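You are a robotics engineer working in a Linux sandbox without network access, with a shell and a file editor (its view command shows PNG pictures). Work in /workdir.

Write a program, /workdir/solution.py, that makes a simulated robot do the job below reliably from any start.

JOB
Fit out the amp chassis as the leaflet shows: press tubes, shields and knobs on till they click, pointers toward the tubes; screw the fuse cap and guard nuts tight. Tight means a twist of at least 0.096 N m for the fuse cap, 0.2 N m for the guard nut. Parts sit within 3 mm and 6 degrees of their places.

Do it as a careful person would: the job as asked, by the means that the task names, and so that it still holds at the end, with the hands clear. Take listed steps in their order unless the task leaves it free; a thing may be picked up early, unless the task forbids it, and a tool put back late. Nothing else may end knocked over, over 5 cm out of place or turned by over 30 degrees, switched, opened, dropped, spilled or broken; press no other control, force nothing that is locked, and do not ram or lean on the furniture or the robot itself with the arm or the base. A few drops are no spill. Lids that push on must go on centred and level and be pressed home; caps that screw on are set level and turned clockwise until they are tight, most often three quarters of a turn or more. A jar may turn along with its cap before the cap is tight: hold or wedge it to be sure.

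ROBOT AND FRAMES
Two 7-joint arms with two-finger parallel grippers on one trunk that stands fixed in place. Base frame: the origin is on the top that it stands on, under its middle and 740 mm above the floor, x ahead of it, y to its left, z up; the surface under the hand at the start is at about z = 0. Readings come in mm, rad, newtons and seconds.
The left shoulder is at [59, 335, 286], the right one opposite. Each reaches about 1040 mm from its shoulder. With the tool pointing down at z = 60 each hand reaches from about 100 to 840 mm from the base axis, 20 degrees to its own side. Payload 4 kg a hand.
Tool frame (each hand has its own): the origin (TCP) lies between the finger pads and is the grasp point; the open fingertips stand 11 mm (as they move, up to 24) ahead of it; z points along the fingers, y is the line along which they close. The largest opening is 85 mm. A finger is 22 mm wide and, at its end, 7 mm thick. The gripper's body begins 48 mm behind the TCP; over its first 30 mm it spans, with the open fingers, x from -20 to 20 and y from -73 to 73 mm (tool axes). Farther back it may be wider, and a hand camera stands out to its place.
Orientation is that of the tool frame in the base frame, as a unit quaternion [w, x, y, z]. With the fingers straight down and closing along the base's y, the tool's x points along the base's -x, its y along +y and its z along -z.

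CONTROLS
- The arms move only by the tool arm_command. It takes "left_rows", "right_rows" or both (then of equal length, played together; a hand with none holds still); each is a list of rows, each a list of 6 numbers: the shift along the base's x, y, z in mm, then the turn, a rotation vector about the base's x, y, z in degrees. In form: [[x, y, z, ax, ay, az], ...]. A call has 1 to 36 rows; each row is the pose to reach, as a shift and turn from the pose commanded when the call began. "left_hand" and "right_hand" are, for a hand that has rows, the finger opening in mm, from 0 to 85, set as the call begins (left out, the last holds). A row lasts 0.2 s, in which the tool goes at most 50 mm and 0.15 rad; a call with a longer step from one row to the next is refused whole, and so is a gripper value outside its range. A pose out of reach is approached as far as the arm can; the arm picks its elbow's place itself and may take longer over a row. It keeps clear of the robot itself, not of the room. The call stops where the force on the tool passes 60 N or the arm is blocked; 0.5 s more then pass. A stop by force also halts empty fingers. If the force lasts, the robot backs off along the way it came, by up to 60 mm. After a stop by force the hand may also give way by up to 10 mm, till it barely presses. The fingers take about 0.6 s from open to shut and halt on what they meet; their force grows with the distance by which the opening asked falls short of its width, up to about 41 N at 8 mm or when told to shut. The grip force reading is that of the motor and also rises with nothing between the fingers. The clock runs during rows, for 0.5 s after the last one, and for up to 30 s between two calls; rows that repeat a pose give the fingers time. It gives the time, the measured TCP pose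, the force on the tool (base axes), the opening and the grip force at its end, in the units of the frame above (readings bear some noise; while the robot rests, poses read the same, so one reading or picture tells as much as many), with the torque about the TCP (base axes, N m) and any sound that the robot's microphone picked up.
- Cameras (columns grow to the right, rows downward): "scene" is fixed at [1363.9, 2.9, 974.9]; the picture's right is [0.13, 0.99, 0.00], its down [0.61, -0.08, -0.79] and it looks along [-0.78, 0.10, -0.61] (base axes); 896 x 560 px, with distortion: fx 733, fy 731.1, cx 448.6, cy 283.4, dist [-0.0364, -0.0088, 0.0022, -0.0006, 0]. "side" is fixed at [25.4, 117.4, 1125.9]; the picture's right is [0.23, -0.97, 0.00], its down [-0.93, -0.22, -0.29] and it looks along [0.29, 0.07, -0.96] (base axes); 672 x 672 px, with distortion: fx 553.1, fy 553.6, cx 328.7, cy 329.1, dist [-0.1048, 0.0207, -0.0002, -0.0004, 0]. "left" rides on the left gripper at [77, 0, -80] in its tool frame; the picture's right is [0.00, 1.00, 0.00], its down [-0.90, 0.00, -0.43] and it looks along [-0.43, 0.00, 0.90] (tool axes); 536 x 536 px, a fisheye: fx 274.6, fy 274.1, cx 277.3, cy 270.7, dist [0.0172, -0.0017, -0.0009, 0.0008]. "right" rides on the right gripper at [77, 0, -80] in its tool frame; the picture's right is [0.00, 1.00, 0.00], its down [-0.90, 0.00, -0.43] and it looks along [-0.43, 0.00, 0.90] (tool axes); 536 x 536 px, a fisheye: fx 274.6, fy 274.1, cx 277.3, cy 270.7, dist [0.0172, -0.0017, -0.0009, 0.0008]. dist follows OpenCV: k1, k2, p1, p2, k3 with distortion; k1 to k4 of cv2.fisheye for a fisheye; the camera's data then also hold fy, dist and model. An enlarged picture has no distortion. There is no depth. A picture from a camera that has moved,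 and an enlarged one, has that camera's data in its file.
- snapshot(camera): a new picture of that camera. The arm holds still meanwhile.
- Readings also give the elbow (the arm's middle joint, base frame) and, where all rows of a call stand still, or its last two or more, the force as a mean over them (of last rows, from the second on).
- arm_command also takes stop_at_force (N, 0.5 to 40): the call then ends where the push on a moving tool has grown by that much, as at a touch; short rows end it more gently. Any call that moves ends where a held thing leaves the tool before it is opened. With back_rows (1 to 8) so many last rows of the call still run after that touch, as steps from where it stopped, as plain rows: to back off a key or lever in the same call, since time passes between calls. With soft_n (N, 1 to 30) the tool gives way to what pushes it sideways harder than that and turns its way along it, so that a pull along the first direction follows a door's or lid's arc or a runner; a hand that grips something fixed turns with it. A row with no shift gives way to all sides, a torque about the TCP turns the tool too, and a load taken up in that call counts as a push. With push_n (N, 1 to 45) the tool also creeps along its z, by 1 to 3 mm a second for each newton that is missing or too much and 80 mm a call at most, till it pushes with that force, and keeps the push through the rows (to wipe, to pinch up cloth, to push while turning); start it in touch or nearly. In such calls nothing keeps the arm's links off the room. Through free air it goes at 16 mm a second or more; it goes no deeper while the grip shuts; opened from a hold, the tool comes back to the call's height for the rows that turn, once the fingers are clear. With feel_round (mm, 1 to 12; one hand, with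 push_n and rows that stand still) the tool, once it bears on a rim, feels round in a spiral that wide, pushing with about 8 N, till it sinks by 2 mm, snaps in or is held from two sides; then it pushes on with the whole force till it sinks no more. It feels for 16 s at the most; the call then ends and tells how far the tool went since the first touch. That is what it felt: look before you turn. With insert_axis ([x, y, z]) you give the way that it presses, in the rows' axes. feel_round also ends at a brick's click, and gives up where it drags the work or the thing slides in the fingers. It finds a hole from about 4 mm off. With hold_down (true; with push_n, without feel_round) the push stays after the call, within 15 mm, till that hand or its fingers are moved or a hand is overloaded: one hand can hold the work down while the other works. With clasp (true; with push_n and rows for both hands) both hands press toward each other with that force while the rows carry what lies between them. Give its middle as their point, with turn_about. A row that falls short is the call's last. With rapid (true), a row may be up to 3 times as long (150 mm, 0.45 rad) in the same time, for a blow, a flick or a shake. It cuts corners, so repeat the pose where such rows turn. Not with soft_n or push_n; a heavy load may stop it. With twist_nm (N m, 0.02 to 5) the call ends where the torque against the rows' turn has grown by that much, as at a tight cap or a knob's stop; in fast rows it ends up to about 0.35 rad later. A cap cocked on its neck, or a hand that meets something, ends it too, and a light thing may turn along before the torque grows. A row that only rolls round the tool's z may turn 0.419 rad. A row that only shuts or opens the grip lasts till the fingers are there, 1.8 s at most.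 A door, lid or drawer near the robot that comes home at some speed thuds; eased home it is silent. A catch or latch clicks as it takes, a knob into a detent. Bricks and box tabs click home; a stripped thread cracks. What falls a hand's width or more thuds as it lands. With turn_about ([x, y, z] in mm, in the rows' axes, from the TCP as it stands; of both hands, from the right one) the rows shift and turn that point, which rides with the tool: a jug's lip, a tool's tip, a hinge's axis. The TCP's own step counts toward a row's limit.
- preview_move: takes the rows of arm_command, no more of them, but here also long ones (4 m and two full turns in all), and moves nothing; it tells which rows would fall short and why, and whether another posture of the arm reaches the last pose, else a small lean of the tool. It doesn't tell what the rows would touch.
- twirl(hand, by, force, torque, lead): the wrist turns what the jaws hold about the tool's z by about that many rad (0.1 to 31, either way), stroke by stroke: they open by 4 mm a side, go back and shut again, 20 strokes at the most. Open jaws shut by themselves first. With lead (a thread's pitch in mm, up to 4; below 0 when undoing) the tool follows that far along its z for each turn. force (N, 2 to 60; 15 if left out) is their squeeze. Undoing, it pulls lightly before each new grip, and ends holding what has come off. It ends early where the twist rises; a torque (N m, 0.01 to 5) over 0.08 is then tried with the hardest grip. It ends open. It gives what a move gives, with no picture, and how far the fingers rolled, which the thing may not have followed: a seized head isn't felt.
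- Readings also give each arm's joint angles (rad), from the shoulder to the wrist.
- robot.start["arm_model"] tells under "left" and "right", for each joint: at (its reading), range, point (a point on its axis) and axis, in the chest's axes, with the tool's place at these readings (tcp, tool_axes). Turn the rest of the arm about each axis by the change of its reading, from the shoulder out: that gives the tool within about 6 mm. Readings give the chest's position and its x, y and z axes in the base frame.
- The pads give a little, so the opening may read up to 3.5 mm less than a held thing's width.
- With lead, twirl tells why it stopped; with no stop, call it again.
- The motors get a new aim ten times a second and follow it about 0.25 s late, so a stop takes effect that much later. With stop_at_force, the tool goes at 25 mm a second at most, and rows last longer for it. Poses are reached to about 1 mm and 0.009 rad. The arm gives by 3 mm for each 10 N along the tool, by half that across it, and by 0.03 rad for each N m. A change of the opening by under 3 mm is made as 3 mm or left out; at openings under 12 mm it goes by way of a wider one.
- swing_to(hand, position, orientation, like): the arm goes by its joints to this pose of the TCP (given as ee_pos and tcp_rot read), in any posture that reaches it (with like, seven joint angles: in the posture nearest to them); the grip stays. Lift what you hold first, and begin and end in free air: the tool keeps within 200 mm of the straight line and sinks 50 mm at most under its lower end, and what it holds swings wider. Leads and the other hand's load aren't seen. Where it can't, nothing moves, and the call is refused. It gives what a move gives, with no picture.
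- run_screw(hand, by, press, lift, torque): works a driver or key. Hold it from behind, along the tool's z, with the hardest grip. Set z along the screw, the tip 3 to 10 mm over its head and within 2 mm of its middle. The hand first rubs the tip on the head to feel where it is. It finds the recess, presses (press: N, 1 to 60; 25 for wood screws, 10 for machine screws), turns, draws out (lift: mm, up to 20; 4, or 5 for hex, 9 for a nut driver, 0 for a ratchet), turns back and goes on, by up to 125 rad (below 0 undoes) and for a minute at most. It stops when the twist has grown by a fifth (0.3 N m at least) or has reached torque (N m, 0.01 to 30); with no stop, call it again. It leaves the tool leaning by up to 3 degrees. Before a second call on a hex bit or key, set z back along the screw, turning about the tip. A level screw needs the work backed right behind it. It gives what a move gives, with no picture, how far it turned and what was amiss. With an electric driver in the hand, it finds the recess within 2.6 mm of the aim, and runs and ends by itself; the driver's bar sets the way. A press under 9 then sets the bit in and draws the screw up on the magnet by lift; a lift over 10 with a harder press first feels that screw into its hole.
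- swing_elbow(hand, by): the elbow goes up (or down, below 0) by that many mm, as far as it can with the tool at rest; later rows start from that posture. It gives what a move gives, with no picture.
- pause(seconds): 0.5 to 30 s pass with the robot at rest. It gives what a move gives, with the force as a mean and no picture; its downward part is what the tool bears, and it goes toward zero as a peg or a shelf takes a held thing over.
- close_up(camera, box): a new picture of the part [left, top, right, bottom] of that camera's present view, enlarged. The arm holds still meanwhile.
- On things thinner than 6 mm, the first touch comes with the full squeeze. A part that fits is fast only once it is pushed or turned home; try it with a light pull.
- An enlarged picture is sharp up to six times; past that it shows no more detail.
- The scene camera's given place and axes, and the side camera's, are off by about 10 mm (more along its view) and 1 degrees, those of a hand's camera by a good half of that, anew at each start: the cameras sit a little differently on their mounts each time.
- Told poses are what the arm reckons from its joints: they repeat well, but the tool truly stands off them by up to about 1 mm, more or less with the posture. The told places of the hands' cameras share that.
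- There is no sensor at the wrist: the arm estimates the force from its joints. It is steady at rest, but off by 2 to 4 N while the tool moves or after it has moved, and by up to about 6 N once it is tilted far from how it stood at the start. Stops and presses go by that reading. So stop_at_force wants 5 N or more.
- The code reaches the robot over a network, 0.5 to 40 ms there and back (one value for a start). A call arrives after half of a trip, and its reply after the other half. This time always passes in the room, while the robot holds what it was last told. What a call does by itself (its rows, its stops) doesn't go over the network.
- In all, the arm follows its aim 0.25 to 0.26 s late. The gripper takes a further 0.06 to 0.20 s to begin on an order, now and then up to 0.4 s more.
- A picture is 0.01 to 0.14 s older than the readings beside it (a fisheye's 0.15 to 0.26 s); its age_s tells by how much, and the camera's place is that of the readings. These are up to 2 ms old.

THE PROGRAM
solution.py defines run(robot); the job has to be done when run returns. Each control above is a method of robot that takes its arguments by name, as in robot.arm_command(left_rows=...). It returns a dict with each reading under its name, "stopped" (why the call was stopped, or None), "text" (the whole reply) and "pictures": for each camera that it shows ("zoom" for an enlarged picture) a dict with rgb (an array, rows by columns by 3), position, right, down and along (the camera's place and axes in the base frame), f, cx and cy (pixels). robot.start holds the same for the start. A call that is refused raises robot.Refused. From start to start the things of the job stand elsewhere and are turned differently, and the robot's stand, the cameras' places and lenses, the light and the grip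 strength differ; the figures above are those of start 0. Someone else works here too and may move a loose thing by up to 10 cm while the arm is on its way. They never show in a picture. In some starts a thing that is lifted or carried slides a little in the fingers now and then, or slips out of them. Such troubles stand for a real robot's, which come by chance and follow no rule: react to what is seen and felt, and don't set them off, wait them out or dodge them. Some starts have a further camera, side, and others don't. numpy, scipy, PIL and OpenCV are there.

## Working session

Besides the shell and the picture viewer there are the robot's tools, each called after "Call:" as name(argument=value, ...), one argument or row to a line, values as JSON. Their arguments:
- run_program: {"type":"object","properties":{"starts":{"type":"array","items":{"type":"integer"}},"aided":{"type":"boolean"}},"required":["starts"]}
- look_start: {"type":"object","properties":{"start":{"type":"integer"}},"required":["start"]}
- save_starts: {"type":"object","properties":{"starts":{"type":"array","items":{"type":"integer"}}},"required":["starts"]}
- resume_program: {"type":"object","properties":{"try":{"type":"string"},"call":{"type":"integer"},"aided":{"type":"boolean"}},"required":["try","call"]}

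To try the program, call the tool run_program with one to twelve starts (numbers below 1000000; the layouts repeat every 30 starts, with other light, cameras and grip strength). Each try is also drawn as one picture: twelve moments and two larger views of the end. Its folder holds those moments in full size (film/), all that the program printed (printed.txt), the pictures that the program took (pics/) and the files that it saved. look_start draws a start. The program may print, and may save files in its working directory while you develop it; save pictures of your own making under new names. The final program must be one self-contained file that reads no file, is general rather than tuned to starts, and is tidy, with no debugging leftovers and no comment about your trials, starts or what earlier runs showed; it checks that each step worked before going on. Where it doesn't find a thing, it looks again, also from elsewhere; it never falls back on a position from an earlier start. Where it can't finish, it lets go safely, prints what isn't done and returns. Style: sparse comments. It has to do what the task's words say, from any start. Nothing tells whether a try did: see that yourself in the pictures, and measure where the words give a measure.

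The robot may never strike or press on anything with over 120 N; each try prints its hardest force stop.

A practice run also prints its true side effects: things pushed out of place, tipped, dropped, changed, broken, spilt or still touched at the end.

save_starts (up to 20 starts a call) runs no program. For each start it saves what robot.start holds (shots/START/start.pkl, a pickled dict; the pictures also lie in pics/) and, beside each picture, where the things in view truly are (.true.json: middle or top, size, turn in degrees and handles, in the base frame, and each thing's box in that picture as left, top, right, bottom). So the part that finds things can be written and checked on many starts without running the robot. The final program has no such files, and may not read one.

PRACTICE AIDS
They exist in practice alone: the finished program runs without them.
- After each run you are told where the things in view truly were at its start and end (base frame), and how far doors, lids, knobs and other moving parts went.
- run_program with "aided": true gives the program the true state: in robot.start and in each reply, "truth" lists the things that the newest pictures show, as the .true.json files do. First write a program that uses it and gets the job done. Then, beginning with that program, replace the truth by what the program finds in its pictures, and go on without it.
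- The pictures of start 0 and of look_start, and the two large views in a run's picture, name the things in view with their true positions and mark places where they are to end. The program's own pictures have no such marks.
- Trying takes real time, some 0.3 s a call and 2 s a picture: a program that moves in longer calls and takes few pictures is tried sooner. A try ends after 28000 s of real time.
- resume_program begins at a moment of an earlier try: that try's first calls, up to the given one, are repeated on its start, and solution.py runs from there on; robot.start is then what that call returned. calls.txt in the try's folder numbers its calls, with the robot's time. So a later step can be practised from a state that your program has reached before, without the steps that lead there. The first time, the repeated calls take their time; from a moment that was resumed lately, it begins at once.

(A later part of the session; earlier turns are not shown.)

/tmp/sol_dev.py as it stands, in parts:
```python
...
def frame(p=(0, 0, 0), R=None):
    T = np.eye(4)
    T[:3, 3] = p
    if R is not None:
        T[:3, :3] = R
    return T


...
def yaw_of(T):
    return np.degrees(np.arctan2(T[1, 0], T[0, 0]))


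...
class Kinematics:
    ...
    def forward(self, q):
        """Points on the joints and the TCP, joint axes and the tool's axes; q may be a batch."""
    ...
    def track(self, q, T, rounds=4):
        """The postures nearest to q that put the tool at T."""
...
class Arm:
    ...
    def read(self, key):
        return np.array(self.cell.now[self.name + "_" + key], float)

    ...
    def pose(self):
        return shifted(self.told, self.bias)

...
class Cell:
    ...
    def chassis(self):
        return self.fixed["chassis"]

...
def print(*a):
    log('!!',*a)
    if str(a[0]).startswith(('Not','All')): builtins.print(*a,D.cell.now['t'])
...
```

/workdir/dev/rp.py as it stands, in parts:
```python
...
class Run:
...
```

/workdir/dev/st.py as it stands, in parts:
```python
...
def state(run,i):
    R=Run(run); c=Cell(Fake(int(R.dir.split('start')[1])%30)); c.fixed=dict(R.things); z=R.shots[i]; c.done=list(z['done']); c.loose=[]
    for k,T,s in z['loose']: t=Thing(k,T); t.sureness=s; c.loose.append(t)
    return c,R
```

```bash
cd /workdir/dev; cat p5_sight.py; cat p1_core.py
```

```text
# ---------------------------------------------------------------- sight

# A small U-Net that marks, for each layer, the pixels inside that layer's outlines.
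# Each step has a kind (fold down, residual, up, plain, output), a kernel size and a number of channels.
NETWORK = [("d", 3, 24), ("r", 3, 24), ("d", 1, 40), ("r", 3, 40), ("d", 1, 64), ("r", 3, 64), ("d", 1, 80),
           ("r", 3, 80), ("r", 3, 80), ("r", 3, 80), ("u", 1, 64), ("r", 3, 64), ("r", 3, 64), ("u", 1, 40),
           ("r", 3, 40), ("r", 3, 40), ("p", 1, 72), ("o", 1, len(LAYERS))]


def quarter_turn(n):
    """How n channels trade places when the picture turns by a quarter."""
    k = np.arange(n)
    return np.where((k < 8) | (n < 20), k, k // 4 * 4 + (k + 1) % 4)


@functools.cache
def weights():
    """Kernels and biases; weights that a quarter turn maps onto each other are stored once."""
    data, out, before = io.BytesIO(lzma.decompress(base64.b85decode("".join(WEIGHTS.split())))), [], 3
    for kind, size, n in NETWORK:
        order = quarter_turn(before)
        if kind == "d":
            order = np.rot90(np.arange(4 * before).reshape(2, 2, before))[..., order].ravel()
        index = first = np.arange(size * size * len(order) * n).reshape(size, size, -1, n)
        for _ in range(3):
            index = np.rot90(index)[:, :, order][..., quarter_turn(n)]
            first = np.minimum(first, index)
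        slot = np.unique(first.ravel(), return_inverse=True)[1].reshape(size * size, -1, n)
        scale, *bias = np.frombuffer(data.read(4 * n + 4), "<f4")
        out.append((np.frombuffer(data.read(slot.max() + 1), np.int8)[slot] * scale, np.array(bias)))
        before = n
    return out


def segment(rgb):
    x, skips = np.sqrt(rgb.astype(np.float32) / 255) * 4 - 2, []
    for (kind, size, n), (kernel, bias) in zip(NETWORK, weights()):
        if kind == "d":
            skips.append(x)
            x = np.dstack([x[i::2, j::2] for i in (0, 1) for j in (0, 1)])
        side = len(x)
        wide = side + size - 1
        flat = np.pad(x, ((size // 2, size // 2 + 1), (size // 2, size // 2), (0, 0))).reshape(-1, x.shape[2])
        y = bias + sum(flat[k // size * wide + k % size:][:side * wide] @ w for k, w in enumerate(kernel))
        y = y.reshape(side, wide, n)[:, :side]
        if kind == "u":
            x = cv2.resize(y, None, fx=2, fy=2) + skips.pop()
        else:
            x = y if kind == "o" else np.maximum(y + x if kind == "r" else y, 0)
    return dict(zip(LAYERS, np.ascontiguousarray(x.transpose(2, 0, 1))))


class View:
    """The network's layers for one enlarged picture, with the poses of the tool and its camera."""

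    def __init__(self, rgb, f, centre, tool, mount, depth, width, grain=0.85):
        side = 16 * round(len(rgb) * np.clip(depth / f / grain, 0.2, 1.6) / 16)
        self.finer = functools.cache(lambda: type(self)(rgb, f, centre, tool, mount, depth, width, 0.47)) if depth / f < 0.7 else None
        self.layers = segment(cv2.resize(rgb, (side, side), interpolation=cv2.INTER_AREA if side < len(rgb) else cv2.INTER_LINEAR))
        self.size = side // 4
        self.f, self.c = f * self.size / len(rgb), centre * self.size / len(rgb) - 0.5
        self.tool, self.pose = tool, tool @ mount
        balls = hand_balls(round(min(width, 85)))
        balls = balls[(balls[:, 2] > -100) & (np.abs(balls[:, 0]) < 30)]
        P = apply(tool, balls[:, :3])
        uv, r = self.project(P), (balls[:, 3] + 6) * self.f / self.depth(P)
        rise = r[:, None] ** 2 - (np.arange(self.size) - uv[:, :1]) ** 2
        self.hand_top = np.where(rise > 0, uv[:, 1:] - np.sqrt(np.abs(rise)), self.size).min(0)

    def suited(self, kind):
        return self.finer() if kind in SMALL and self.finer else self

    @property
    def eye(self):
        return self.pose[:3, 3]

    def depth(self, P):
        return (P - self.eye) @ self.pose[:3, 2]

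    def project(self, P):
        X = (P - self.eye) @ self.pose[:3, :3]
        return X[..., :2] / np.maximum(X[..., 2:], 0.1) * self.f + self.c

    def rays(self, uv):
        return np.insert((uv - self.c) / self.f, 2, 1, -1) @ self.pose[:3, :3].T

    def shows(self, uv, past_hand=False):
        inside = (np.abs(uv - self.size / 2 + 0.5) < self.size / 2 - 2).all(-1)
        return inside & (past_hand | (uv[..., 1] < self.hand_top[np.clip(uv[..., 0], 0, self.size - 1).astype(int)]))

    def chance(self, layer, uv):
        flat = uv.reshape(-1, 2).astype(np.float32)
        grid = np.resize(flat, (len(flat) // 256 + 1, 256, 2))
        logit = cv2.remap(self.layers[layer], grid, None, cv2.INTER_LINEAR, borderMode=cv2.BORDER_REPLICATE)
        return expit(logit.ravel()[:len(flat)].reshape(uv.shape[:-1]))

    def edges(self, thing, reach, past_hand=False):
        """Rows along each outline: a point, its outward way, how far out the edge lies, its weight and the most it could weigh."""
        rows = [np.zeros((0, 9))]
        for layer, points in PIECES[thing.kind]:
            P = apply(thing.pose, points)
            P = P[self.depth(P) > 30]
            uv = self.project(P)
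            if len(P) < 3 or not self.shows(uv, True).any():
                continue
            a = cv2.convexHull(uv.astype(np.float32), returnPoints=False)[:, 0]
            b = np.roll(a, -1)
            length = norm(uv[b] - uv[a])
            end = np.cumsum(length)
            s = np.arange(0.5, end[-1], max(1.5, end[-1] / 90))
            k = np.searchsorted(end, s)
            X = P[b[k]] + (P[a[k]] - P[b[k]]) * ((end[k] - s) / length[k])[:, None]
            at, normal, mm = self.project(X), unit(uv[b] - uv[a])[k, ::-1] * (1, -1), self.depth(X) / self.f
            steps = np.linspace(-1, 1, 17) * np.maximum(reach / mm, 2)[:, None]
            chance = self.chance(layer, at[:, None] + normal[:, None] * steps[..., None])
            drop = np.maximum(-np.diff(chance), 0)
            peak = drop ** 3 + 1e-15
            offset = np.sum(peak * (steps[:, 1:] + steps[:, :-1]) / 2, 1) / peak.sum(1)
            clear = np.minimum(2.2 * drop.max(1) / (steps[:, 1] - steps[:, 0]), drop.sum(1))
            outward = np.column_stack([normal, -np.sum(normal * (at - self.c), 1) / self.f]) @ self.pose[:3, :3].T
            trust = np.full(len(X), LAYER_TRUST.get(layer, 1))
            rows.append(np.column_stack([X, outward, offset * mm, trust * clear ** 2, trust])[self.shows(at, past_hand)])
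        return rows


SWELL, FAINT, SURE = 3, 0.15, 0.3
LAYER_TRUST = {"foot": 0.5, "top": 0.7, "deck": 0.15}
SMALL = ("guard nut", "fuse cap", "fuse", "knob")
FREE, FLAT = vec(30, 30, 30, 1, 1, 1), vec(30, 30, 0.01, 1e-5, 1e-5, 1)


def nudged(T, step, about):
    R = turn(step[3:])
    return frame(about + step[:3] + R @ (T[:3, 3] - about), R @ T[:3, :3])


def fit(thing, views, spread=FREE, axes=np.eye(3), reaches=(9, 7, 5, 4, 3, 3), past_hand=False, arm=None):
    """Move the thing onto its outlines, by about the spread at most (mm and rad, in the axes); with an arm, also find its camera's mount."""
    prior = 1 / np.r_[spread, vec(10, 10, 10, 0.02, 0.02, 0.02) if arm else np.full(6, 1e-7)] ** 2
    total = np.zeros(12)
    for reach in reaches:
        middle, blocks = thing.middle, []
        for view in views:
            for rows in view.edges(thing, reach, past_hand):
                X, m, R, weight = rows[:, :3], rows[:, 3:6], view.tool[:3, :3], rows[:, 7:8]
                J = np.hstack([m @ axes, np.cross(X - middle, m) @ axes, -m @ R, -np.cross(X - view.eye, m) @ R, rows[:, 6:7]])
                # An outline may come out a little too wide or too narrow all round.
                blocks.append(np.hstack([J - (weight * J).sum(0) / (weight.sum() + SWELL), weight]))
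        J, offset, weight = np.split(np.vstack(blocks), (12, 13), 1)
        step = np.zeros((12, 1))
        for scale in (reach, reach / 3, reach / 6):
            W = J * weight / (1 + ((offset - J @ step) / scale) ** 2)
            step = np.linalg.solve(W.T @ J + np.diag(prior), W.T @ offset - (prior * total)[:, None])
        step = step[:, 0]
        total += step
        thing.pose = nudged(thing.pose, np.r_[axes @ step[:3], axes @ step[3:6]], middle)
        if arm:
            arm.mount = nudged(arm.mount, step[6:], arm.mount[:3, 3])
            for view in views:
                view.pose = view.tool @ arm.mount
    thing.sureness = np.mean(sorted(match(thing, view, past_hand) for view in views)[-np.clip(len(views) // 2, 2, 4):])
    return thing


def match(thing, view, past_hand=False):
    """The share of the thing's outline that the view bears out."""
    offset, weight, most = np.vstack(view.edges(thing, 3, past_hand))[:, 6:].T
    return np.sum(weight * np.exp(-(offset / 2) ** 2)) / (most.sum() + 2)


def evidence(views, layer, P):
    """How far the views agree that the points lie within the layer, from -1 to 1."""
    total, seen = 0, 0.3
    for view in views:
        uv = view.project(P)
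        shown = view.shows(uv)
        total, seen = total + shown * (2 * view.chance(layer, uv) - 1), seen + shown
    return total / seen


def find_flat(kind, views, floor=0, others=()):
    """Where a thing that stands flat fits best, seen from above, and not on one of the others."""
    grid = np.dstack([*np.meshgrid(np.arange(0, 760, 6), np.arange(-900, 900, 6)), np.zeros((300, 127))])
    rest, layers = LEAFLET if kind == "leaflet" else frame((0, 0, floor)), collections.defaultdict(list)
    for layer, points in PIECES[kind]:
        layers[layer].append(apply(rest, points[points[:, 0] < 90] if kind == "leaflet" else points))
    taken, best = sum(other.distance(grid + 4 * UP) < 0 for other in others), (0, None)
    maps = {layer: evidence(views, layer, grid + UP * pieces[0][:, 2].mean()) for layer, pieces in layers.items()}
    maps = {layer: np.float32(np.where(taken, -0.5, seen + 0.5 * (seen != 0))) for layer, seen in maps.items()}
    for yaw in range(-90, 270 if kind in ("chassis", "tube tray") else 90, 5):
        score = 0
        for layer, pieces in layers.items():
            stamp = np.zeros((101, 101), np.float32)
            for P in pieces:
                cv2.fillConvexPoly(stamp, cv2.convexHull(np.int32((P @ turn(UP, -yaw))[:, :2] / 6 + 50.5)), 1)
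            stamp = (2 * stamp - cv2.dilate(stamp, np.ones((5, 5)))) / np.sqrt(stamp.sum())
            score = score + cv2.filter2D(maps[layer], -1, stamp, borderType=cv2.BORDER_CONSTANT)
        if score.max() > best[0]:
            best = score.max(), flat_frame(*grid.reshape(-1, 3)[score.argmax(), :2], yaw) @ rest
    return Thing(kind, best[1]) if best[0] > 0.5 else None


def contrast(kind, p, R, views, depth):
    """For a batch of middles and turns of a part, how much more its layers hold that far inside its outlines than outside."""
    ways, middle, total = ring(1, 24)[:, :2], Thing(kind, np.eye(4)).middle, 0
    for (layer, points), view in itertools.product(PIECES[kind], views):
        uv = view.project((points[::1 + len(points) // 48] - middle) @ R.swapaxes(1, 2) + p[:, None])
        rim = np.take_along_axis(uv, (uv @ ways[::2].T).argmax(1)[..., None], 1).repeat(2, 1)
        rim, step = (rim + np.roll(rim, -1, 1)) / 2, ways * max(depth * view.f / view.depth(p[0]), 0.8)
        drop = view.chance(layer, rim - step) - view.chance(layer, rim + step)
        total = total + LAYER_TRUST.get(layer, 1) * (drop * view.shows(rim)).mean(1)
    return total


def search(kind, centre, views):
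    """The part, with its middle near the centre, that the views bear out best."""
    rng, middle = np.random.default_rng(0), Thing(kind, np.eye(4)).middle
    resting = [spins(20)[:, :3, :3] @ turn((0, 1, 0), lean) @ turn(UP, roll) for lean, _ in RESTS[kind] for roll in rolls(kind)[:2]]
    R = np.vstack([*resting, Rotation.random(200, rng).as_matrix()])
    R = R[np.argsort(-contrast(kind, np.tile(centre, (len(R), 1)), R, views, 4))]
    seeds = []
    for r in R:
        seeds += [r] * all(angle(r.T, other.T)[2 * (kind != "knob"):].max() > 35 for other in seeds[:12])
    p, R = np.tile(centre, (len(seeds[:12]), 1)), np.array(seeds[:12])
    for size, kept in ((1, 8), (0.7, 6), (0.5, 4), (0.35, 3), (0.25, 3)):
        noise = rng.normal(size=(len(p), 24, 6)) * size * (np.arange(24) > 0)[:, None]
        p, R = (p[:, None] + noise[..., :3] * (1.5, 1.5, 3)).reshape(-1, 3), turn(0.2 * noise[..., 3:].reshape(-1, 3)) @ R.repeat(24, 0)
        score = contrast(kind, p, R, views, 1.5 + 2 * size).reshape(-1, 24)
        best = (score.argmax(1) + 24 * np.arange(len(score)))[np.argsort(-score.max(1))[:kept]]
        p, R = p[best], R[best]
    parts = [fit(Thing(kind, frame(at - r @ middle, r)), views, reaches=(6, 4, 3, 3, 3)) for at, r in zip(p, R)]
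    part = max(parts, key=lambda part: part.sureness + 0.02 * part.axis[2])
    if kind == "fuse" and part.axis[2] < 0:
        part.pose = part.pose @ frame(2 * middle, DOWN)
    return part


# How a part rests: its lean, and the height of its middle over what it rests on.
RESTS = {"power tube": [(0, 49), (93.4, 16.2)], "rectifier": [(0, 53.8), (89.5, 17.2)], "preamp tube": [(0, 39), (90, 10.4)],
         "shield": [(0, 31.2), (90, 15.9)], "guard nut": [(0, 6.6), (90, 12.3)], "fuse cap": [(0, 11.6), (90, 12.1)],
         "fuse": [(0, 16), (90, 3.1)], "knob": [(0, 10.6), (125, 10.2), (90, 11.6), (179.9, 10.5)]}
STANDING = ("shield", "guard nut", "fuse cap", "knob", "guard")


def rolls(kind):
    """The turns about its own axis with which a part may lie."""
    return (76, -76, 90, -90) if kind == "knob" else range(0, 360, 15)


def at_rest(part, views, ground):
    """The part put down exactly on the table, the felt or the deck, if it can be there and the views agree."""
    lean, options = angle(part.axis, UP), []
    for (rest, height), floor in itertools.product(RESTS[part.kind], (0, 8, DECK)):
        if abs(lean - rest) < 22 and abs(floor + height - part.middle[2]) < 7:
            step = np.r_[0, 0, floor + height - part.middle[2], unit(np.cross(UP, part.axis)) * np.radians(rest - lean)]
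            exact = fit(Thing(part.kind, nudged(part.pose, step, part.middle)), views, FLAT, reaches=(4, 3, 3))
            free = clearance(apply(exact.pose, exact.skin())[None], 0, ground)[0] > -3
            borne = clearance(exact.middle + ring(3, 6, -height)[:, None], 0, ground).max() < 1.5
            stable = free and borne if rest or part.kind in STANDING else floor == 8
            options += [exact] * bool(stable and exact.sureness > (0.93 if abs(lean - rest) > 8 else 0.85) * part.sureness)
    return max(options, key=lambda option: option.sureness, default=part)


def find_parts(kind, views, ground):
    """The parts of a kind that two or more of the views show."""
    if kind == "guard":
        guard = find_flat(kind, views, 8)
        guard = guard and fit(guard, views, vec(30, 30, 9, 0.02, 0.02, 1), reaches=(18, 12, 8, 5, 4, 3))
        return [guard] if guard and guard.sureness > FAINT else []
    layer, heights, views = PIECES[kind][0][0], np.arange(2, 170, 1.5)[:, None], [view.suited(kind) for view in views]
    P = [np.zeros((0, 3))]
    for view in views:
        heat = expit(view.layers["core"]) * expit(view.layers[layer])
        uv = np.argwhere((heat > 0.08) & (heat == cv2.dilate(heat, np.ones((5, 5)))))[:, ::-1]
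        P += [view.eye + ray * (heights - view.eye[2]) / min(ray[2], -0.3) for ray in view.rays(uv[view.shows(uv)])]
    P = np.vstack(P)
    if not len(P):
        return []
    uv = np.array([view.project(P) for view in views])
    shown = np.array([view.shows(at) for view, at in zip(views, uv)])
    votes = np.array([np.sqrt(view.chance("core", at) * view.chance(layer, at)) for view, at in zip(views, uv)]) * shown
    found = []
    while (support := (votes.sum(0) - votes.max(0)) * (votes.sum(0) > 0.3 * shown.sum(0))).max() > 0.3:
        best = support.argmax()
        near = [views[k] for rank, k in enumerate(np.argsort(-votes[:, best])[:6]) if rank < 2 or votes[k, best] > 0.15]
        part = at_rest(search(kind, P[best], near), near, ground)
        votes *= norm(uv - uv[:, best:best + 1]) > 3.5
        if part.sureness > FAINT:
            found.append(part)
    return sorted(found, key=lambda part: -part.sureness)
import base64
import collections
import contextlib
import functools
import io
import itertools
import lzma
import re

import cv2
import numpy as np
from scipy.spatial.transform import Rotation
from scipy.special import expit

cv2.setNumThreads(1)
UP = np.array([0.0, 0.0, 1.0])
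DOWN = np.diag([-1.0, 1.0, -1.0])
HANDS = ("left", "right")


class Trouble(Exception):
    """A step did not work."""


# ---------------------------------------------------------------- frames

def vec(*a):
    return np.array(a, float)


def unit(v):
    return v / (np.linalg.norm(v, axis=-1, keepdims=True) + 1e-12)


def norm(v):
    return np.linalg.norm(v, axis=-1)


def turn(axis, degrees=None):
    v = np.asarray(axis, float) if degrees is None else unit(np.asarray(axis, float)) * np.radians(degrees)
    return Rotation.from_rotvec(v).as_matrix()


def rotvec(R):
    return Rotation.from_matrix(R).as_rotvec()


def frame(p=(0, 0, 0), R=None):
    T = np.eye(4)
    T[:3, 3] = p
    if R is not None:
        T[:3, :3] = R
    return T


def flat_frame(x, y, yaw, z=0.0):
    return frame((x, y, z), turn(UP, yaw))


def spins(step):
    return np.array([flat_frame(0, 0, yaw) for yaw in range(0, 360, step)])


def inv(T):
    return frame(-T[:3, :3].T @ T[:3, 3], T[:3, :3].T)


def apply(T, P):
    return np.asarray(P, float) @ T[:3, :3].T + T[:3, 3]


def shifted(T, d):
    return frame(T[:3, 3] + d, T[:3, :3])


def tool_frame(p, z, y):
    z = unit(z)
    y = unit(y - z * (y @ z))
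    return frame(p, np.column_stack([np.cross(y, z), y, z]))


def axis_frame(p, z):
    return tool_frame(p, z, np.cross(z, UP) if abs(z[2]) < 0.95 * norm(z) else vec(0, 1, 0))


def angle(a, b):
    return np.degrees(np.arccos(np.clip(np.sum(unit(a) * unit(b), -1), -1, 1)))


def yaw_of(T):
    return np.degrees(np.arctan2(T[1, 0], T[0, 0]))


def blend(A, B, s):
    return frame(A[:3, 3] + s * (B[:3, 3] - A[:3, 3]), turn(s * rotvec(B[:3, :3] @ A[:3, :3].T)) @ A[:3, :3])


def spin(axis, a):
    """Rotation matrices about the y (1) or z (2) axis for an array of angles."""
    R = np.zeros(np.shape(a) + (3, 3))
    i, j = (0, 1) if axis == 2 else (2, 0)
    R[..., axis, axis] = 1
    R[..., i, i] = R[..., j, j] = np.cos(a)
    R[..., j, i] = np.sin(a)
    R[..., i, j] = -np.sin(a)
    return R


# ---------------------------------------------------------------- kinematics

class Kinematics:
    """A shoulder-elbow-wrist arm, from the model that the robot tells."""

    def __init__(self, model, chest):
        P = np.array(model["point"] + [model["tcp"]], float) + chest
        A = unit(np.array(model["axis"], float))
        tool = np.array(model["tool_axes"], float).T
        for i in range(7):
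            R = turn(-A[i] * model["at"][i])
            P[i + 1:] = (P[i + 1:] - P[i]) @ R.T + P[i]
            A[i + 1:] = A[i + 1:] @ R.T
            tool = R @ tool
        self.kind = np.abs(A).argmax(1)
        self.sign = np.sign(A[np.arange(7), self.kind])
        self.base, self.links, self.tool = P[0], np.diff(P, axis=0), np.round(tool)
        self.shoulder = vec(P[0, 0], P[0, 1], P[1, 2])
        self.upper, self.fore, self.hand = P[3, 2] - P[1, 2], P[5, 2] - P[3, 2], P[7, 2] - P[5, 2]
        self.low, self.high = np.array(model["range"]).T
        self.high[3] += 0.06

    def forward(self, q):
        """Points on the joints and the TCP, joint axes and the tool's axes; q may be a batch."""
        q = np.asarray(q, float)
        R = np.broadcast_to(np.eye(3), q.shape[:-1] + (3, 3))
        P, A = [np.broadcast_to(self.base, q.shape[:-1] + (3,))], []
        for i in range(7):
            A.append(R[..., self.kind[i]] * self.sign[i])
            R = R @ spin(self.kind[i], self.sign[i] * q[..., i])
            P.append(P[-1] + R @ self.links[i])
        return np.stack(P, -2), np.stack(A, -2), R @ self.tool

    def slack(self, q):
        return np.minimum(q - self.low, self.high - q).min(-1)

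    def track(self, q, T, rounds=4):
        """The postures nearest to q that put the tool at T."""
        q = np.array(q, float)
        for _ in range(rounds):
            P, A, R = self.forward(q)
            J = np.concatenate([np.cross(A, P[..., 7:, :] - P[..., :7, :]) / 300, A], -1)
            e = np.concatenate([(T[:3, 3] - P[..., 7, :]) / 300,
                                np.cross(R.swapaxes(-1, -2), T[:3, :3].T).sum(-2) / 2], -1)
            q += (J @ np.linalg.solve(J.swapaxes(-1, -2) @ J + 1e-4 * np.eye(6), e[..., None]))[..., 0]
        return q, norm(e) < 0.01

    def spans(self, T):
        """Whether the wrist of a tool pose is neither too near the shoulder nor too far from it."""
        d = norm(T[..., :3, 3] - self.hand * T[..., :3, 2] - self.shoulder)
        return (d > 255) & (d < self.upper + self.fore - 8)

    def postures(self, T, swivels=(0, -20, 20, -40, 40, -60, 60, -80, 80)):
        """Postures within the joint limits for a tool pose, and how far their elbows swing out."""
        if not self.spans(T):
            return np.zeros((0, 7)), np.zeros(0)
        reach = T[:3, 3] - self.hand * T[:3, 2] - self.shoulder
        d = norm(reach)
        along = (self.upper ** 2 - self.fore ** 2 + d * d) / (2 * d)
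        n = reach / d
        a = unit(UP - n * n[2])
        s = np.radians(np.array(swivels, float))[:, None]
        elbow = along * n + np.sqrt(self.upper ** 2 - along ** 2) * (a * np.cos(s) + np.cross(n, a) * np.sin(s))
        u, f = unit(elbow), unit(reach - elbow)
        out = []
        for b1, b2 in itertools.product((1, -1), (1, -1)):
            q1, q2 = np.arctan2(b1 * u[:, 1], b1 * u[:, 0]), b1 * np.arccos(u[:, 2])
            R = spin(2, q1) @ spin(1, q2)
            g = np.einsum("nji,nj->ni", R, f)
            q3, q4 = np.arctan2(g[:, 1], g[:, 0]), np.arccos(np.clip(g[:, 2], -1, 1))
            M = (R @ spin(2, q3) @ spin(1, q4)).swapaxes(1, 2) @ T[:3, :3] @ self.tool.T
            q5, q6 = np.arctan2(b2 * M[:, 1, 2], b2 * M[:, 0, 2]), b2 * np.arccos(np.clip(M[:, 2, 2], -1, 1))
            q7 = np.arctan2(b2 * M[:, 2, 1], -b2 * M[:, 2, 0])
            out.append(np.column_stack([q1, q2, q3, q4, q5, q6, q7]) * self.sign)
        q, swing = np.concatenate(out), np.tile(np.abs(s[:, 0]), 4)
        ok = self.slack(q) > 0.1
        return q[ok], swing[ok]
```

```bash
cd /workdir; cat dev/lg.sh; W=230 dev/lg.sh 025_start606 1070 1100 | cut -c1-250; sed -n 1075,1092p runs/025_start606/calls.txt | cut -c1-400
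```

```text
#!/bin/bash
# lg.sh run [from to]: events only, or calls in a range
f=$(ls -d /workdir/runs/$1*/ | head -1)log.txt
if [ -z "$2" ]; then grep -E "==|!!|Error|REFUSED" $f | cut -c1-${W:-130}; else awk -v a=$2 -v b=$3 '$1>=a && $1<=b' $f | grep -v "  pic" | sed -E 's/stopped in row ([0-9]+) \((left|right) hand\): (.{28})[^|]*/STOP\1 \3 /; s/ +/ /g; s/through //; s/arm_c //' | cut -c1-${W:-200}; fi
1070 2499 == checked [325.8 -79.8]
1071 2504 swing r inspect look [ 376.4 -322.7 188.4] d [-0.1 -0.3 0. ] F [0.3 3. 2.1] Mz-0.24 w0.0 
1072 2505 swing r inspect look [ 376.7 -322.6 127.9] d [ 0.2 -0.2 -0.5] F [1.5 2.7 1.4] Mz-0.20 w0.0 
1074 2512 swing r inspect look [ 380.5 -340.1 129.6] d [ 0.3 -0.1 -0.2] F [1. 2.9 2.3] Mz0.00 w0.0 
1076 2514 swing r inspect look [ 375.2 -333.6 129.8] d [-0.1 -0.4 -0. ] F [-1.1 2.2 2.1] Mz-0.07 w0.0 
1078 2518 swing r inspect look [ 363.1 -334.7 129.4] d [-0. -0.2 -0.4] F [1.6 3.5 1.4] Mz-0.45 w0.0 
1079 2518 == closer knob [ 370. -342.2 18.2] -> [ 371.5 -338.7 20.3] t159.5 err[0.5 2.3 1.3] dt-20.5 dyaw1.9 s0.32
1079 2518 == relocate knob
1079 2518 == relocated False
1079 2518 == push knob ('right', array([ 357.8, -370.1, 39.9]), array([14.4, 33. , -0. ]), np.False_)
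1080 2529 swing r make_room push [ 357.6 -370.2 99.5] d [-0.2 -0.2 -0.4] F [1.3 1.9 2. ] Mz-0.33 w0.0 cpu4
1081 2530 r make_room push [ 357.7 -370.2 84.8] d [-0.1 -0.2 -0.1] F [1.5 2.2 1.3] Mz-0.12 w0.0 
1082 2533 r make_room push [ 357.6 -370. 39.7] d [-0.2 0. -0.2] F [1.1 2. 0.9] Mz-0.17 w0.0 
1083 2535 r make_room push [ 370.5 -341.5 39.2] d [-1.7 -4.5 -0.7] F [-3.2 -6.6 1.1] Mz-0.13 w0.0 
1084 2537 r make_room push [ 371.6 -338.8 99.9] d [ 0.2 0.1 -0. ] F [0.6 1.9 0. ] Mz-0.40 w0.0 
1084 2537 == install knob (-78, 50)
1084 2537 == check [325.8 -79.8]
1085 2539 swing r inspect look [ 371.1 -339.6 160.6] d [0.3 0.1 0. ] F [-0.4 1. -0.6] Mz-0.39 w0.0 
1086 2544 swing r inspect look [251.1 -66.2 283. ] d [-0.5 -0. -0.3] F [-1.2 1.7 2. ] Mz-0.44 w0.0 
1087 2546 swing r inspect look [251.8 -66.2 223.3] d [ 0.2 -0. 0. ] F [0.8 2.2 0.4] Mz-0.20 w0.0 
1089 2550 swing r inspect look [214.1 -45.3 222.6] d [-0.4 -0.6 -0.7] F [1.2 1.3 1.1] Mz-0.21 w0.0 
1091 2556 swing r inspect look [250.4 -37.1 226.8] d [ 0.3 -0.2 -0.5] F [0.4 3.4 1.9] Mz-0.21 w0.0 
1093 2560 swing r inspect look [576.7 106.4 375.7] d [-0.5 -0. -0.1] F [0.9 3.3 2.2] Mz-0.48 w0.0 
1094 2565 swing r inspect look [283.6 -22.6 283.4] d [ 0.2 -0.3 0.1] F [1.8 2.4 1.4] Mz-0.29 w0.0 
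1095 2566 swing r inspect look [283.3 -22.5 223.4] d [-0.1 -0.2 0.1] F [1.4 2.9 1.8] Mz-0.32 w0.0 
1096 2566 == checked [325.8 -79.8]
1097 2570 swing r inspect look [ 235.7 -155.6 180.9] d [-0.2 -0.9 0.1] F [1.1 3.5 0.9] Mz-0.36 w0.0 
1099 2574 swing r inspect look [ 221.9 -146.5 180.6] d [-0.6 0.5 -0.2] F [1.2 3. 0.5] Mz-0.36 w0.0 
1075 2512.2 s close_up
1076 2514.5 s swing_to
1077 2514.5 s close_up
1078 2518.2 s swing_to
1079 2518.2 s close_up
1080 2528.9 s swing_to
1081 2529.6 s arm_command
1082 2533.1 s arm_command
1083 2535.4 s arm_command
1084 2537.4 s arm_command
1085 2538.8 s swing_to
1086 2543.8 s swing_to
1087 2545.5 s swing_to
1088 2545.5 s close_up
1089 2550.5 s swing_to
1090 2550.6 s close_up
1091 2555.7 s swing_to
1092 2555.7 s close_up
```

```bash
cd /workdir; cat dev/st.py dev/moved.py dev/redo.py dev/dry.py dev/fake.py; ls runs | tail -30
```

```text
# planner on a logged state: c,R=state('022_start27',shot)
exec(open('/workdir/dev/rp.py').read()); exec(open('/workdir/dev/fake.py').read())
def state(run,i):
    R=Run(run); c=Cell(Fake(int(R.dir.split('start')[1])%30)); c.fixed=dict(R.things); z=R.shots[i]; c.done=list(z['done']); c.loose=[]
    for k,T,s in z['loose']: t=Thing(k,T); t.sureness=s; c.loose.append(t)
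    return c,R
# when did fixtures / the chassis move in truth: moved.py RUNGLOB
import sys,glob,pickle,numpy as np
for d in sorted(glob.glob('/workdir/runs/'+sys.argv[1])):
    S=pickle.load(open(d+'/shots.pkl','rb'))['shots']; last=None; prev=None; out=[]
    for z in S:
        for t in z['truth']:
            if t['name']=='amp chassis':
                v=np.r_[t['centre'][:2],t['yaw']]
                if last is not None and np.abs(v-last).max()>=1.5: out.append(f"calls {prev}..{z['call']} {v-last}")
                if last is None or np.abs(v-last).max()>=1.5: last=v
                prev=z['call']
    if out: print(d.split('/')[-1],out)
# dry run from logged states: redo.py 'run kind x y z' ...
import sys; cases=sys.argv[1:]; sys.argv=sys.argv[:1]
exec(open('/workdir/dev/dry.py').read())
def load(case):
    global n
    run,kind,*p=case.split(); kind=kind.replace('_',' '); p=np.array(p,float); n=int(run.split('start')[1])%30; S=pickle.load(open(f'/workdir/runs/{run}/shots.pkl','rb'))
    z,T=max(((z,T) for z in S['shots'] for k,T,s in z['loose'] if k==kind and norm(Thing(k,T).middle-p)<8 and s>.22),key=lambda a:a[0]['tag']=='inspect')
    c=Cell(Fake(n)); c.fixed={k:Thing(k,T) for k,T in S['fixed'].items() if k!='unseen'}
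    steps=[(k,p) for k,s in SEATS.items() for p in s.places]; step=[s for s in steps if s[0]==kind][-1]; c.done=steps[:steps.index(step)]
    part=fit(Thing(kind,T)); c.loose=[part]+[fit(Thing(k,T)) for k,T,s in z['loose'] if s>.3 and list(SEATS).index(k)>list(SEATS).index(kind)]
    return c,part,step
for case in cases:
    c,part,step=load(case); ev.clear(); t0=time.process_time()
    try: carry_out(c,step)
    except KeyError: pass
    except Exception: ev.append(traceback.format_exc()[-700:])
    _print(case,step in c.done,f"robot {c.now['t']:.0f} cpu {time.process_time()-t0:.0f}",'; '.join(k+(f' x{m}' if (m:=len(list(g)))>1 else '') for k,g in itertools.groupby(ev))[:430],flush=True)
# plan-level dry run on the labelled layouts: dry.py layouts...
import os,sys,glob,pickle,time,traceback; os.environ['OPENBLAS_NUM_THREADS']='1'; sys.path.insert(0,'/workdir/dev')
for _p in ('p1_core','p2_cam','p3_world','p5_sight','p4_arm','p6_plan','p7_job','fake'): exec(compile(open(f'/workdir/dev/{_p}.py').read(),_p,'exec'))
np.set_printoptions(precision=0,suppress=True,linewidth=170)
SC=pickle.load(open('/workdir/dev/scenes.pkl','rb')); RUNS=sorted(SC,key=lambda d:int(d.split('start')[1])%30); V=os.environ.get('V')
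class FakeView:
    def __init__(s,rgb,f,c,tool,mount,*a): s.tool=tool; s.eye=(tool@mount)[:3,3]
    def suited(s,k): return s
View=FakeView
def fit(t,*a,**k): t.sureness=1; return t
def survey(c):
    for t in L:
        if t['kind'] not in PARTS: c.fixed[t['kind']]=Thing(t['kind'],t['pose'])
        elif t['span'][0]==0:
            T=t['pose'] if t['pose'] is not None else axis_frame(t['c'],turn((0,1,0),t['tilt'])@UP)@frame((0,0,-Thing(t['kind'],np.eye(4)).high[2]/2))
            if t.get('est') and clearance(T[None,None,:3,3]+2*UP,0,[Thing(u['kind'],u['pose']) for u in L if u['kind'] not in PARTS])[0]<0: T=lifted(T,8)
            c.loose.append(fit(Thing(t['kind'],T)))
    del c.fixed['unseen']
Cell.survey=survey; Cell.take_in=lambda *a:None
_grip=Arm.grip
def grip(s,w):
    _grip(s,w)
    if sys._getframe(1).f_code.co_name=='pick' and w<sys._getframe(1).f_locals['hold'].width: s.cell.now[s.name+'_width']=s.cell.robot.now[s.name+'_width']=w+10
Arm.grip=grip
_through=Arm.through
def through(s,p,width=None,**k):
    r=_through(s,p,width,**k)
    if width==0 and sys._getframe(1).f_code.co_name=='roll': s.cell.now[s.name+'_width']=s.cell.robot.now[s.name+'_width']=24
    return r
Arm.through=through
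def press(s,most): s.cell.clicked=True
Arm.press=press
def sink(s,T):
    s.line(lifted(T,4*(sys._getframe(1).f_code.co_name!="put_down"))); return 4
Arm.sink=sink
TIGHT=-1
_put=put_down
def put_down(arm,g):
    p=arm.held; _put(arm,g); lean=angle(p.axis,UP)
    if lean<50: p.pose=nudged(p.pose,np.r_[0,0,0,-unit(np.cross(UP,p.axis))*np.radians(lean)],p.middle)
    elif p.kind=='knob':
        up=max((unit(vec(*u)*(1,s,1)) for u in [(-.553,.833,0),(.54,.84,0),(-.2,.795,-.574),(.988,0,.156),(0,0,-1)] for s in(1,-1)),key=lambda u:u@p.pose[2,:3]); a=p.pose[:3,:3]@up
        p.pose=nudged(p.pose,np.r_[0,0,0,unit(np.cross(a,UP))*np.radians(angle(a,UP))],p.middle)
    elif p.kind=='guard nut' and lean<110: p.pose=nudged(p.pose,np.r_[0,0,0,unit(np.cross(UP,p.axis))*np.radians(90-lean)],p.middle)
    floor=8*any(t.distance(p.middle[None]*(1,1,0)+4*UP)[0]<0 for t in arm.cell.fixed.values()); p.pose=lifted(p.pose,floor-apply(p.pose,p.skin())[:,2].min())
def wrapped(name,f):
    g=globals()[name]
    def w(*a,**k): t0=time.process_time(); f(*a,**k); return g(*a,**k)
    globals()[name]=w
ev=[]
_bp=best_push
def best_push(a,p,t,y,b):
    r=_bp(a,p,t,y,b)
    if V and r: ev.append(f'{p.middle} {r[3]}'); pickle.dump(dict(part=(p.kind,p.pose),loose=[(t.kind,t.pose) for t in a[0].cell.loose],done=a[0].cell.done,step=(p.kind,SEATS[p.kind].places[-1])),open(f'/tmp/stuck{n}.pkl','wb'))
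    if r: ev.append(f'{"ROLL" if r[4] else "PUSH"}{"!"*bool(y)} {p.kind} {norm(r[3]):.0f}')
    return r
wrapped('put_down',lambda arm,g:ev.append(f'PUT {arm.held.kind} t{angle(arm.held.axis,UP):.0f}>{angle(g.poses[0,:3,2],UP):.0f} s{angle(arm.in_hand[:3,2],-UP):.0f} w{arm.gripped:.0f}'+(f' {arm.held.middle} > {g.poses[0][:3,3]}' if V else '')))
if V: wrapped('pick',lambda c,p:ev.append(f'\n {p.part.kind} {p.arm.name} s{p.grasp.hold.slant} w{p.grasp.hold.width} c{p.cost:.1f}'))
_route=Arm.route
def route(s,goal):
    w=_route(s,goal)
    if w is None and V:
        T=s.obstacles(); ev.append(f"noroute {s.name} {sys._getframe(2).f_code.co_name} {s.pose[:3,3]}>{s.kin.forward(goal)[0][7]} dq{np.degrees(goal-s.q)}"+' '.join(f"{t.kind}{g}" for t in T if (g:=s.gap(np.array([s.q,goal]),[t])).min()<12))
    return w
Arm.route=route
_print=print
def print(*a):
    if not str(a[0]).startswith('All'): ev.append('!! '+str(a[0])[:70])
    if str(a[0]).startswith('there is no way'):
        f=a[0].__traceback__.tb_next.tb_frame.f_locals; c=f['cell']; pickle.dump(dict(part=(f['part'].kind,f['part'].pose),loose=[(t.kind,t.pose) for t in c.loose],done=c.done,step=(f['kind'],f['place'])),open(f'/tmp/stuck{n}.pkl','wb')); raise KeyError('stuck')
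for n in map(int,sys.argv[1:]):
    L=SC[RUNS[n]]; r=Fake(n); t0=time.process_time(); ev.clear()
    try: run(r)
    except KeyError: pass
    except Exception: ev.append(traceback.format_exc()[-700:])
    _print(n,f"robot {r.now['t']:.0f} cpu {time.process_time()-t0:.0f}",'; '.join(k+(f' x{m}' if (m:=len(list(g)))>1 else '') for k,g in itertools.groupby(ev)),flush=True)

def restore(n):
    global L
    L=SC[RUNS[n]]; c=Cell(Fake(n)); c.survey(); S=pickle.load(open(f'/tmp/stuck{n}.pkl','rb')); c.loose=[fit(Thing(*t)) for t in S['loose']]; c.done=S['done']; part=min(c.loose,key=lambda t:norm(t.pose-S['part'][1]).sum())
    kind,place=S['step']; seat=SEATS[kind]; home=c.seated(kind,place)
    return c,part,Goal(home.pose@symmetries(kind),seat.over-seat.home,seat.slant)
def topview(c,part,R=220,s=1.5):
    g=np.arange(-R,R,1/s); P=np.dstack([*np.meshgrid(g,g,indexing='ij'),np.zeros((len(g),len(g)))])*-1+part.middle*(1,1,0); im=np.zeros(P.shape,'u1')
    for z in (2,6,12,20,28,40,52,70,100,140,200):
        for t in c.things: im[t.distance(P+z*UP,1)<0]=(0,0,255) if t is part else (0,200,255) if t in c.loose else [60+min(z*2,190)]*3
    e=-(apply(part.pose,(0,0,part.high[2]))-part.middle)[:2]*s+R*s; cv2.circle(im,(int(e[1]),int(e[0])),3,(255,255,255),-1)
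    return im
# kinematic stand-in robot for dry runs
import pickle,json,sys,time
class Fake:
    class Refused(Exception): pass
    def __init__(s,n):
        from truth import truth
        s.start=pickle.load(open(f'/workdir/shots/{n}/start.pkl','rb')); s.start['truth']=truth(n); s.now={k:v for k,v in s.start.items() if k!='pictures'}
        s.kin={h:Kinematics(s.start['arm_model'][h],vec(*s.start['chest position'])) for h in HANDS}; s.n=0
    def setq(s,h,q):
        P,_,R=s.kin[h].forward(q); *x,w=Rotation.from_matrix(R).as_quat()
        s.now.update({h+'_joint angles':q,h+'_ee_pos':P[7],h+'_tcp_rot':[w,*x]})
    def T(s,h):
        w,*x=s.now[h+'_tcp_rot']; return frame(s.now[h+'_ee_pos'],Rotation.from_quat([*x,w]).as_matrix())
    def reply(s,dt): s.now['t']+=dt; s.n+=1; return dict(s.now,stopped=None,text='')
    def swing_to(s,hand,position,orientation,like):
        d=np.abs(np.array(like)-s.now[hand+'_joint angles']).max(); s.setq(hand,np.array(like)); return s.reply(d/.35+.7)
    def arm_command(s,**k):
        for h in HANDS:
            if h+'_hand' in k: s.now[h+'_width']=k[h+'_hand']
            if h+'_rows' in k:
                T=s.T(h); q=np.array(s.now[h+'_joint angles']); n=len(k[h+'_rows'])
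                for r in k[h+'_rows']: q=s.kin[h].track(q,frame(T[:3,3]+r[:3],turn(np.radians(r[3:]))@T[:3,:3]))[0]
                s.setq(h,q)
        return s.reply(.5+.2*n)
    def close_up(s,camera,box):
        C=s.T(camera)@MOUNT
        return dict(s.reply(0),pictures={'zoom':dict(rgb=np.zeros((536,536,3),'u1'),position=C[:3,3],right=C[:3,0],down=C[:3,1],along=C[:3,2],f=440,cx=268,cy=268)})
023_start301
023_start302
023_start303
023_start304
023_start305
023_start306
023_start307
023_start48
023_start57
024_start400
024_start402
024_start403
024_start404
024_start406
024_start409
024_start78
024_start87
025_start600
025_start601
025_start602
025_start603
025_start604
025_start605
025_start606
025_start607
025_start608
025_start609
025_start610
025_start618
026_start606
```

```bash
cd /workdir/dev; python3 moved.py '02[1-5]*' 2>&1 | tail; cat > /tmp/a.py <<'E'
exec(open('/workdir/dev/st.py').read())
np.set_printoptions(precision=2,suppress=True,linewidth=200)
R=Run('025_start606')
for i,z in enumerate(R.shots):
    if 1070<=z['call']<=1092: print(i,z['call'],z['tag'],z['arms'][1][0][:3,3],z['arms'][1][2],[ (t['centre'],t['yaw']) for t in z['truth'] if t['name']=='amp chassis'])
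E
python3 /tmp/a.py; cat rp.py | head -40
```

```text
023_start300 ['calls 662..681 [-3.  6. -1.]']
025_start606 ['calls 1079..1088 [-16.  -4.  -5.]']
221 1070 inspect [236.86 -64.5  222.56] [ 0.92 -0.02  0.02  2.21 -0.12  0.72 -2.7 ] [([325.0, -80.0, 66.0], -90.0)]
222 1073 inspect [ 376.67 -322.59  127.86] [ 0.07  0.31  0.04  2.17  0.04  0.68 -1.95] [([325.0, -80.0, 66.0], -90.0)]
223 1075 inspect [ 380.46 -340.1   129.56] [ 0.01  0.45 -0.    1.96  0.06  0.98  0.16] [([325.0, -80.0, 66.0], -90.0)]
224 1077 inspect [ 375.17 -333.6   129.76] [ 0.14  0.39 -0.04  2.07  0.27  0.86  0.68] [([325.0, -80.0, 66.0], -90.0)]
225 1079 inspect [ 363.07 -334.72  129.36] [ 0.15  0.22 -0.05  2.36  0.49  0.48  1.68] [([325.0, -80.0, 66.0], -90.0)]
226 1088 inspect [251.78 -66.23 223.26] [ 2.17  0.2   1.64  2.17  2.62 -0.94  1.43] [([309.0, -84.0, 66.0], -95.0)]
227 1090 inspect [214.08 -45.33 222.56] [ 2.58  0.51  1.86  2.19  2.62 -0.93 -0.03] [([309.0, -84.0, 66.0], -95.0)]
228 1092 inspect [250.39 -37.14 226.76] [ 2.05  0.52  1.56  1.97  2.55 -1.23 -1.52] [([309.0, -84.0, 66.0], -95.0)]
# offline replay of dev runs: R=Run('015_start1'); R.view(i)
import os,sys,glob,pickle; os.environ['OPENBLAS_NUM_THREADS']='1'; sys.path.insert(0,'/workdir/dev')
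for _p in ('p1_core','p2_cam','p3_world','p5_sight','p4_arm','p6_plan','p7_job'): exec(compile(open(f'/workdir/dev/{_p}.py').read(),_p,'exec'))
np.set_printoptions(precision=1,suppress=True,linewidth=170)
def use(net):
    global weights
    P=pickle.load(open('/workdir/'+net,'rb')); q=float(os.environ.get('Q',0))
    for i in range(0,len(P),2)if q else (): w=P[i]; st=max(w.std()/q*(.25 if w.size<3000 else 1),abs(w).max()/127); P[i]=np.round(w/st)*st
    W=[(P[2*i].reshape(k*k,-1,n).astype('f4'),P[2*i+1].astype('f4')) for i,(_,k,n) in enumerate(NETWORK)]
    weights=lambda:W
use(os.environ.get('NET','net3.pkl'))
class Run:
    def __init__(s,name):
        s.dir=sorted(glob.glob(f'/workdir/runs/{name}'))[0]; s.__dict__.update(pickle.load(open(s.dir+'/shots.pkl','rb')))
        s.things={k:Thing(k,T) for k,T in s.fixed.items() if k!='unseen'}
    def rgb(s,i): return cv2.imread(f'{s.dir}/im/{i}.jpg')[...,::-1]
    def view(s,i):
        z=s.shots[i]; tool=shifted(z['tool'],s.shift[z['hand']]); m=s.mount[z['hand']]
        return View(s.rgb(i),z['f'],z['c']+.5,tool,m,apply(inv(tool@m),z['target'])[2],z['w'])
    def tagged(s,*tags): return [i for i,z in enumerate(s.shots) if z['tag'] in tags]
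    def draw(s,i,things=(),col=(0,255,0),im=None,k=1):
        z=s.shots[i]; C=shifted(z['tool'],s.shift[z['hand']])@s.mount[z['hand']]
        if im is None: im=cv2.resize(s.rgb(i)[...,::-1],None,fx=k,fy=k,interpolation=cv2.INTER_CUBIC if k>=1 else cv2.INTER_AREA); cv2.putText(im,f"{i} {z['tag']}",(3,14),0,.5,(0,255,255),1)
        for t in things:
            for _,P in PIECES.get(t.kind,[]):
                X=apply(inv(C)@t.pose,P); X=X[X[:,2]>20]
                if len(X)>2: cv2.polylines(im,[cv2.convexHull(np.int32(((X[:,:2]/X[:,2:]*z['f']+z['c']+.5)*k-.5).clip(-9e3,9e3)*16))],True,col,1,cv2.LINE_AA,4)
        return im
def grid(ims,n=4,path='/workdir/view/a.png'):
    ims=list(ims); ims+=[ims[0]*0]*(-len(ims)%n); cv2.imwrite(path,np.vstack([np.hstack(ims[i:i+n]) for i in range(0,len(ims),n)]))
```

```bash
cd /workdir/dev; cat > /tmp/a.py <<'E'
exec(open('/workdir/dev/st.py').read())
np.set_printoptions(precision=2,suppress=True,linewidth=200)
c,R=state('025_start606',225)
arm=c.arms[1]; c.now['right_width']=0
qa=vec(0.69,0.28,0.90,2.17,2.83,-0.82,1.57)
z=R.shots[226]; qb=z['arms'][1][2]; P,_,Rr=arm.kin.forward(qb); T=frame(P[7]+60*UP,Rr)
qb2=arm.kin.track(qb,T,10)[0]; print(qb2, arm.kin.forward(qa)[0][7])
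Q=np.linspace(qa,qb2,25); print(arm.kin.forward(Q)[0][:,7].round(0).tolist()); print(arm.gap(Q,[c.chassis]))
print(yaw_of(c.chassis.pose), c.chassis.pose[:3,3])
E
python3 /tmp/a.py; ls /workdir/runs/025_start606 /workdir/runs/025_start606/film; grep -n -i "someone\|side eff\|moved" /workdir/runs/025_start606/*.txt | head
```

```text
[ 2.68  0.15  2.13  2.03  2.75 -1.11  1.28] [ 370.78 -339.97  162.91]
[[371.0, -340.0, 163.0], [373.0, -328.0, 168.0], [374.0, -316.0, 174.0], [375.0, -303.0, 179.0], [375.0, -291.0, 184.0], [375.0, -278.0, 190.0], [373.0, -265.0, 195.0], [372.0, -252.0, 201.0], [369.0, -239.0, 206.0], [366.0, -226.0, 212.0], [362.0, -213.0, 217.0], [358.0, -201.0, 222.0], [353.0, -188.0, 228.0], [347.0, -176.0, 233.0], [341.0, -164.0, 238.0], [334.0, -153.0, 243.0], [326.0, -141.0, 248.0], [318.0, -130.0, 253.0], [310.0, -120.0, 258.0], [301.0, -110.0, 262.0], [292.0, -100.0, 267.0], [282.0, -91.0, 271.0], [271.0, -83.0, 276.0], [261.0, -75.0, 280.0], [250.0, -67.0, 284.0]]
[25. 25. 25. 25. 25. 25. 25. 25. 25. 25. 25. 25. 25. 25. 25. 25. 25. 25. 25. 25. 25. 25. 25. 25. 25.]
0.05012008737439473 [325.8  -79.83  -0.  ]
/workdir/runs/025_start606:
calls.txt
film
film.png
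im
log.txt
pics
printed.txt
shots.pkl
solution.py

/workdir/runs/025_start606/film:
00_0s.png
01_89s.png
02_160s.png
03_343s.png
04_534s.png
05_912s.png
06_1127s.png
07_1557s.png
08_1927s.png
09_2633s.png
10_3080s.png
11_3418s.png
/workdir/runs/025_start606/log.txt:911:778 1880 REFUSED swing_to swing_to was refused: it found no way there; nothing moved [ 1.4  0.2 -0.   2.1  0.9  0.9  1.1]
/workdir/runs/025_start606/log.txt:963:824 1966 REFUSED swing_to swing_to was refused: it found no way there; nothing moved [ 0.8 -0.2  0.1  1.7 -1.7 -0.2 -0.5]
/workdir/runs/025_start606/log.txt:966:826 1972 REFUSED swing_to swing_to was refused: it found no way there; nothing moved [ 0.2  0.3  0.   2.  -0.7  1.2 -0.9]
/workdir/runs/025_start606/log.txt:967:826 1972 REFUSED swing_to swing_to was refused: it found no way there; nothing moved [ 0.5  0.1  0.1  1.9 -1.2  0.5 -0.7]
/workdir/runs/025_start606/log.txt:1406:1207 2798 !! the knob had to be moved
/workdir/runs/025_start606/log.txt:1513:1296 3016 REFUSED swing_to swing_to was refused: it found no way there; nothing moved [ 1.   0.4  0.4  1.1  1.1 -0.3  0.6]
/workdir/runs/025_start606/log.txt:1514:1296 3016 REFUSED swing_to swing_to was refused: it found no way there; nothing moved [ 1.   0.4  0.6  0.8  1.6 -1.1  1. ]
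/workdir/runs/025_start606/log.txt:1517:1298 3020 REFUSED swing_to swing_to was refused: it found no way there; nothing moved [ 1.   0.4  0.4  1.1  1.1 -0.3  0.6]
/workdir/runs/025_start606/log.txt:1580:1351 3150 !! the knob had to be moved
```

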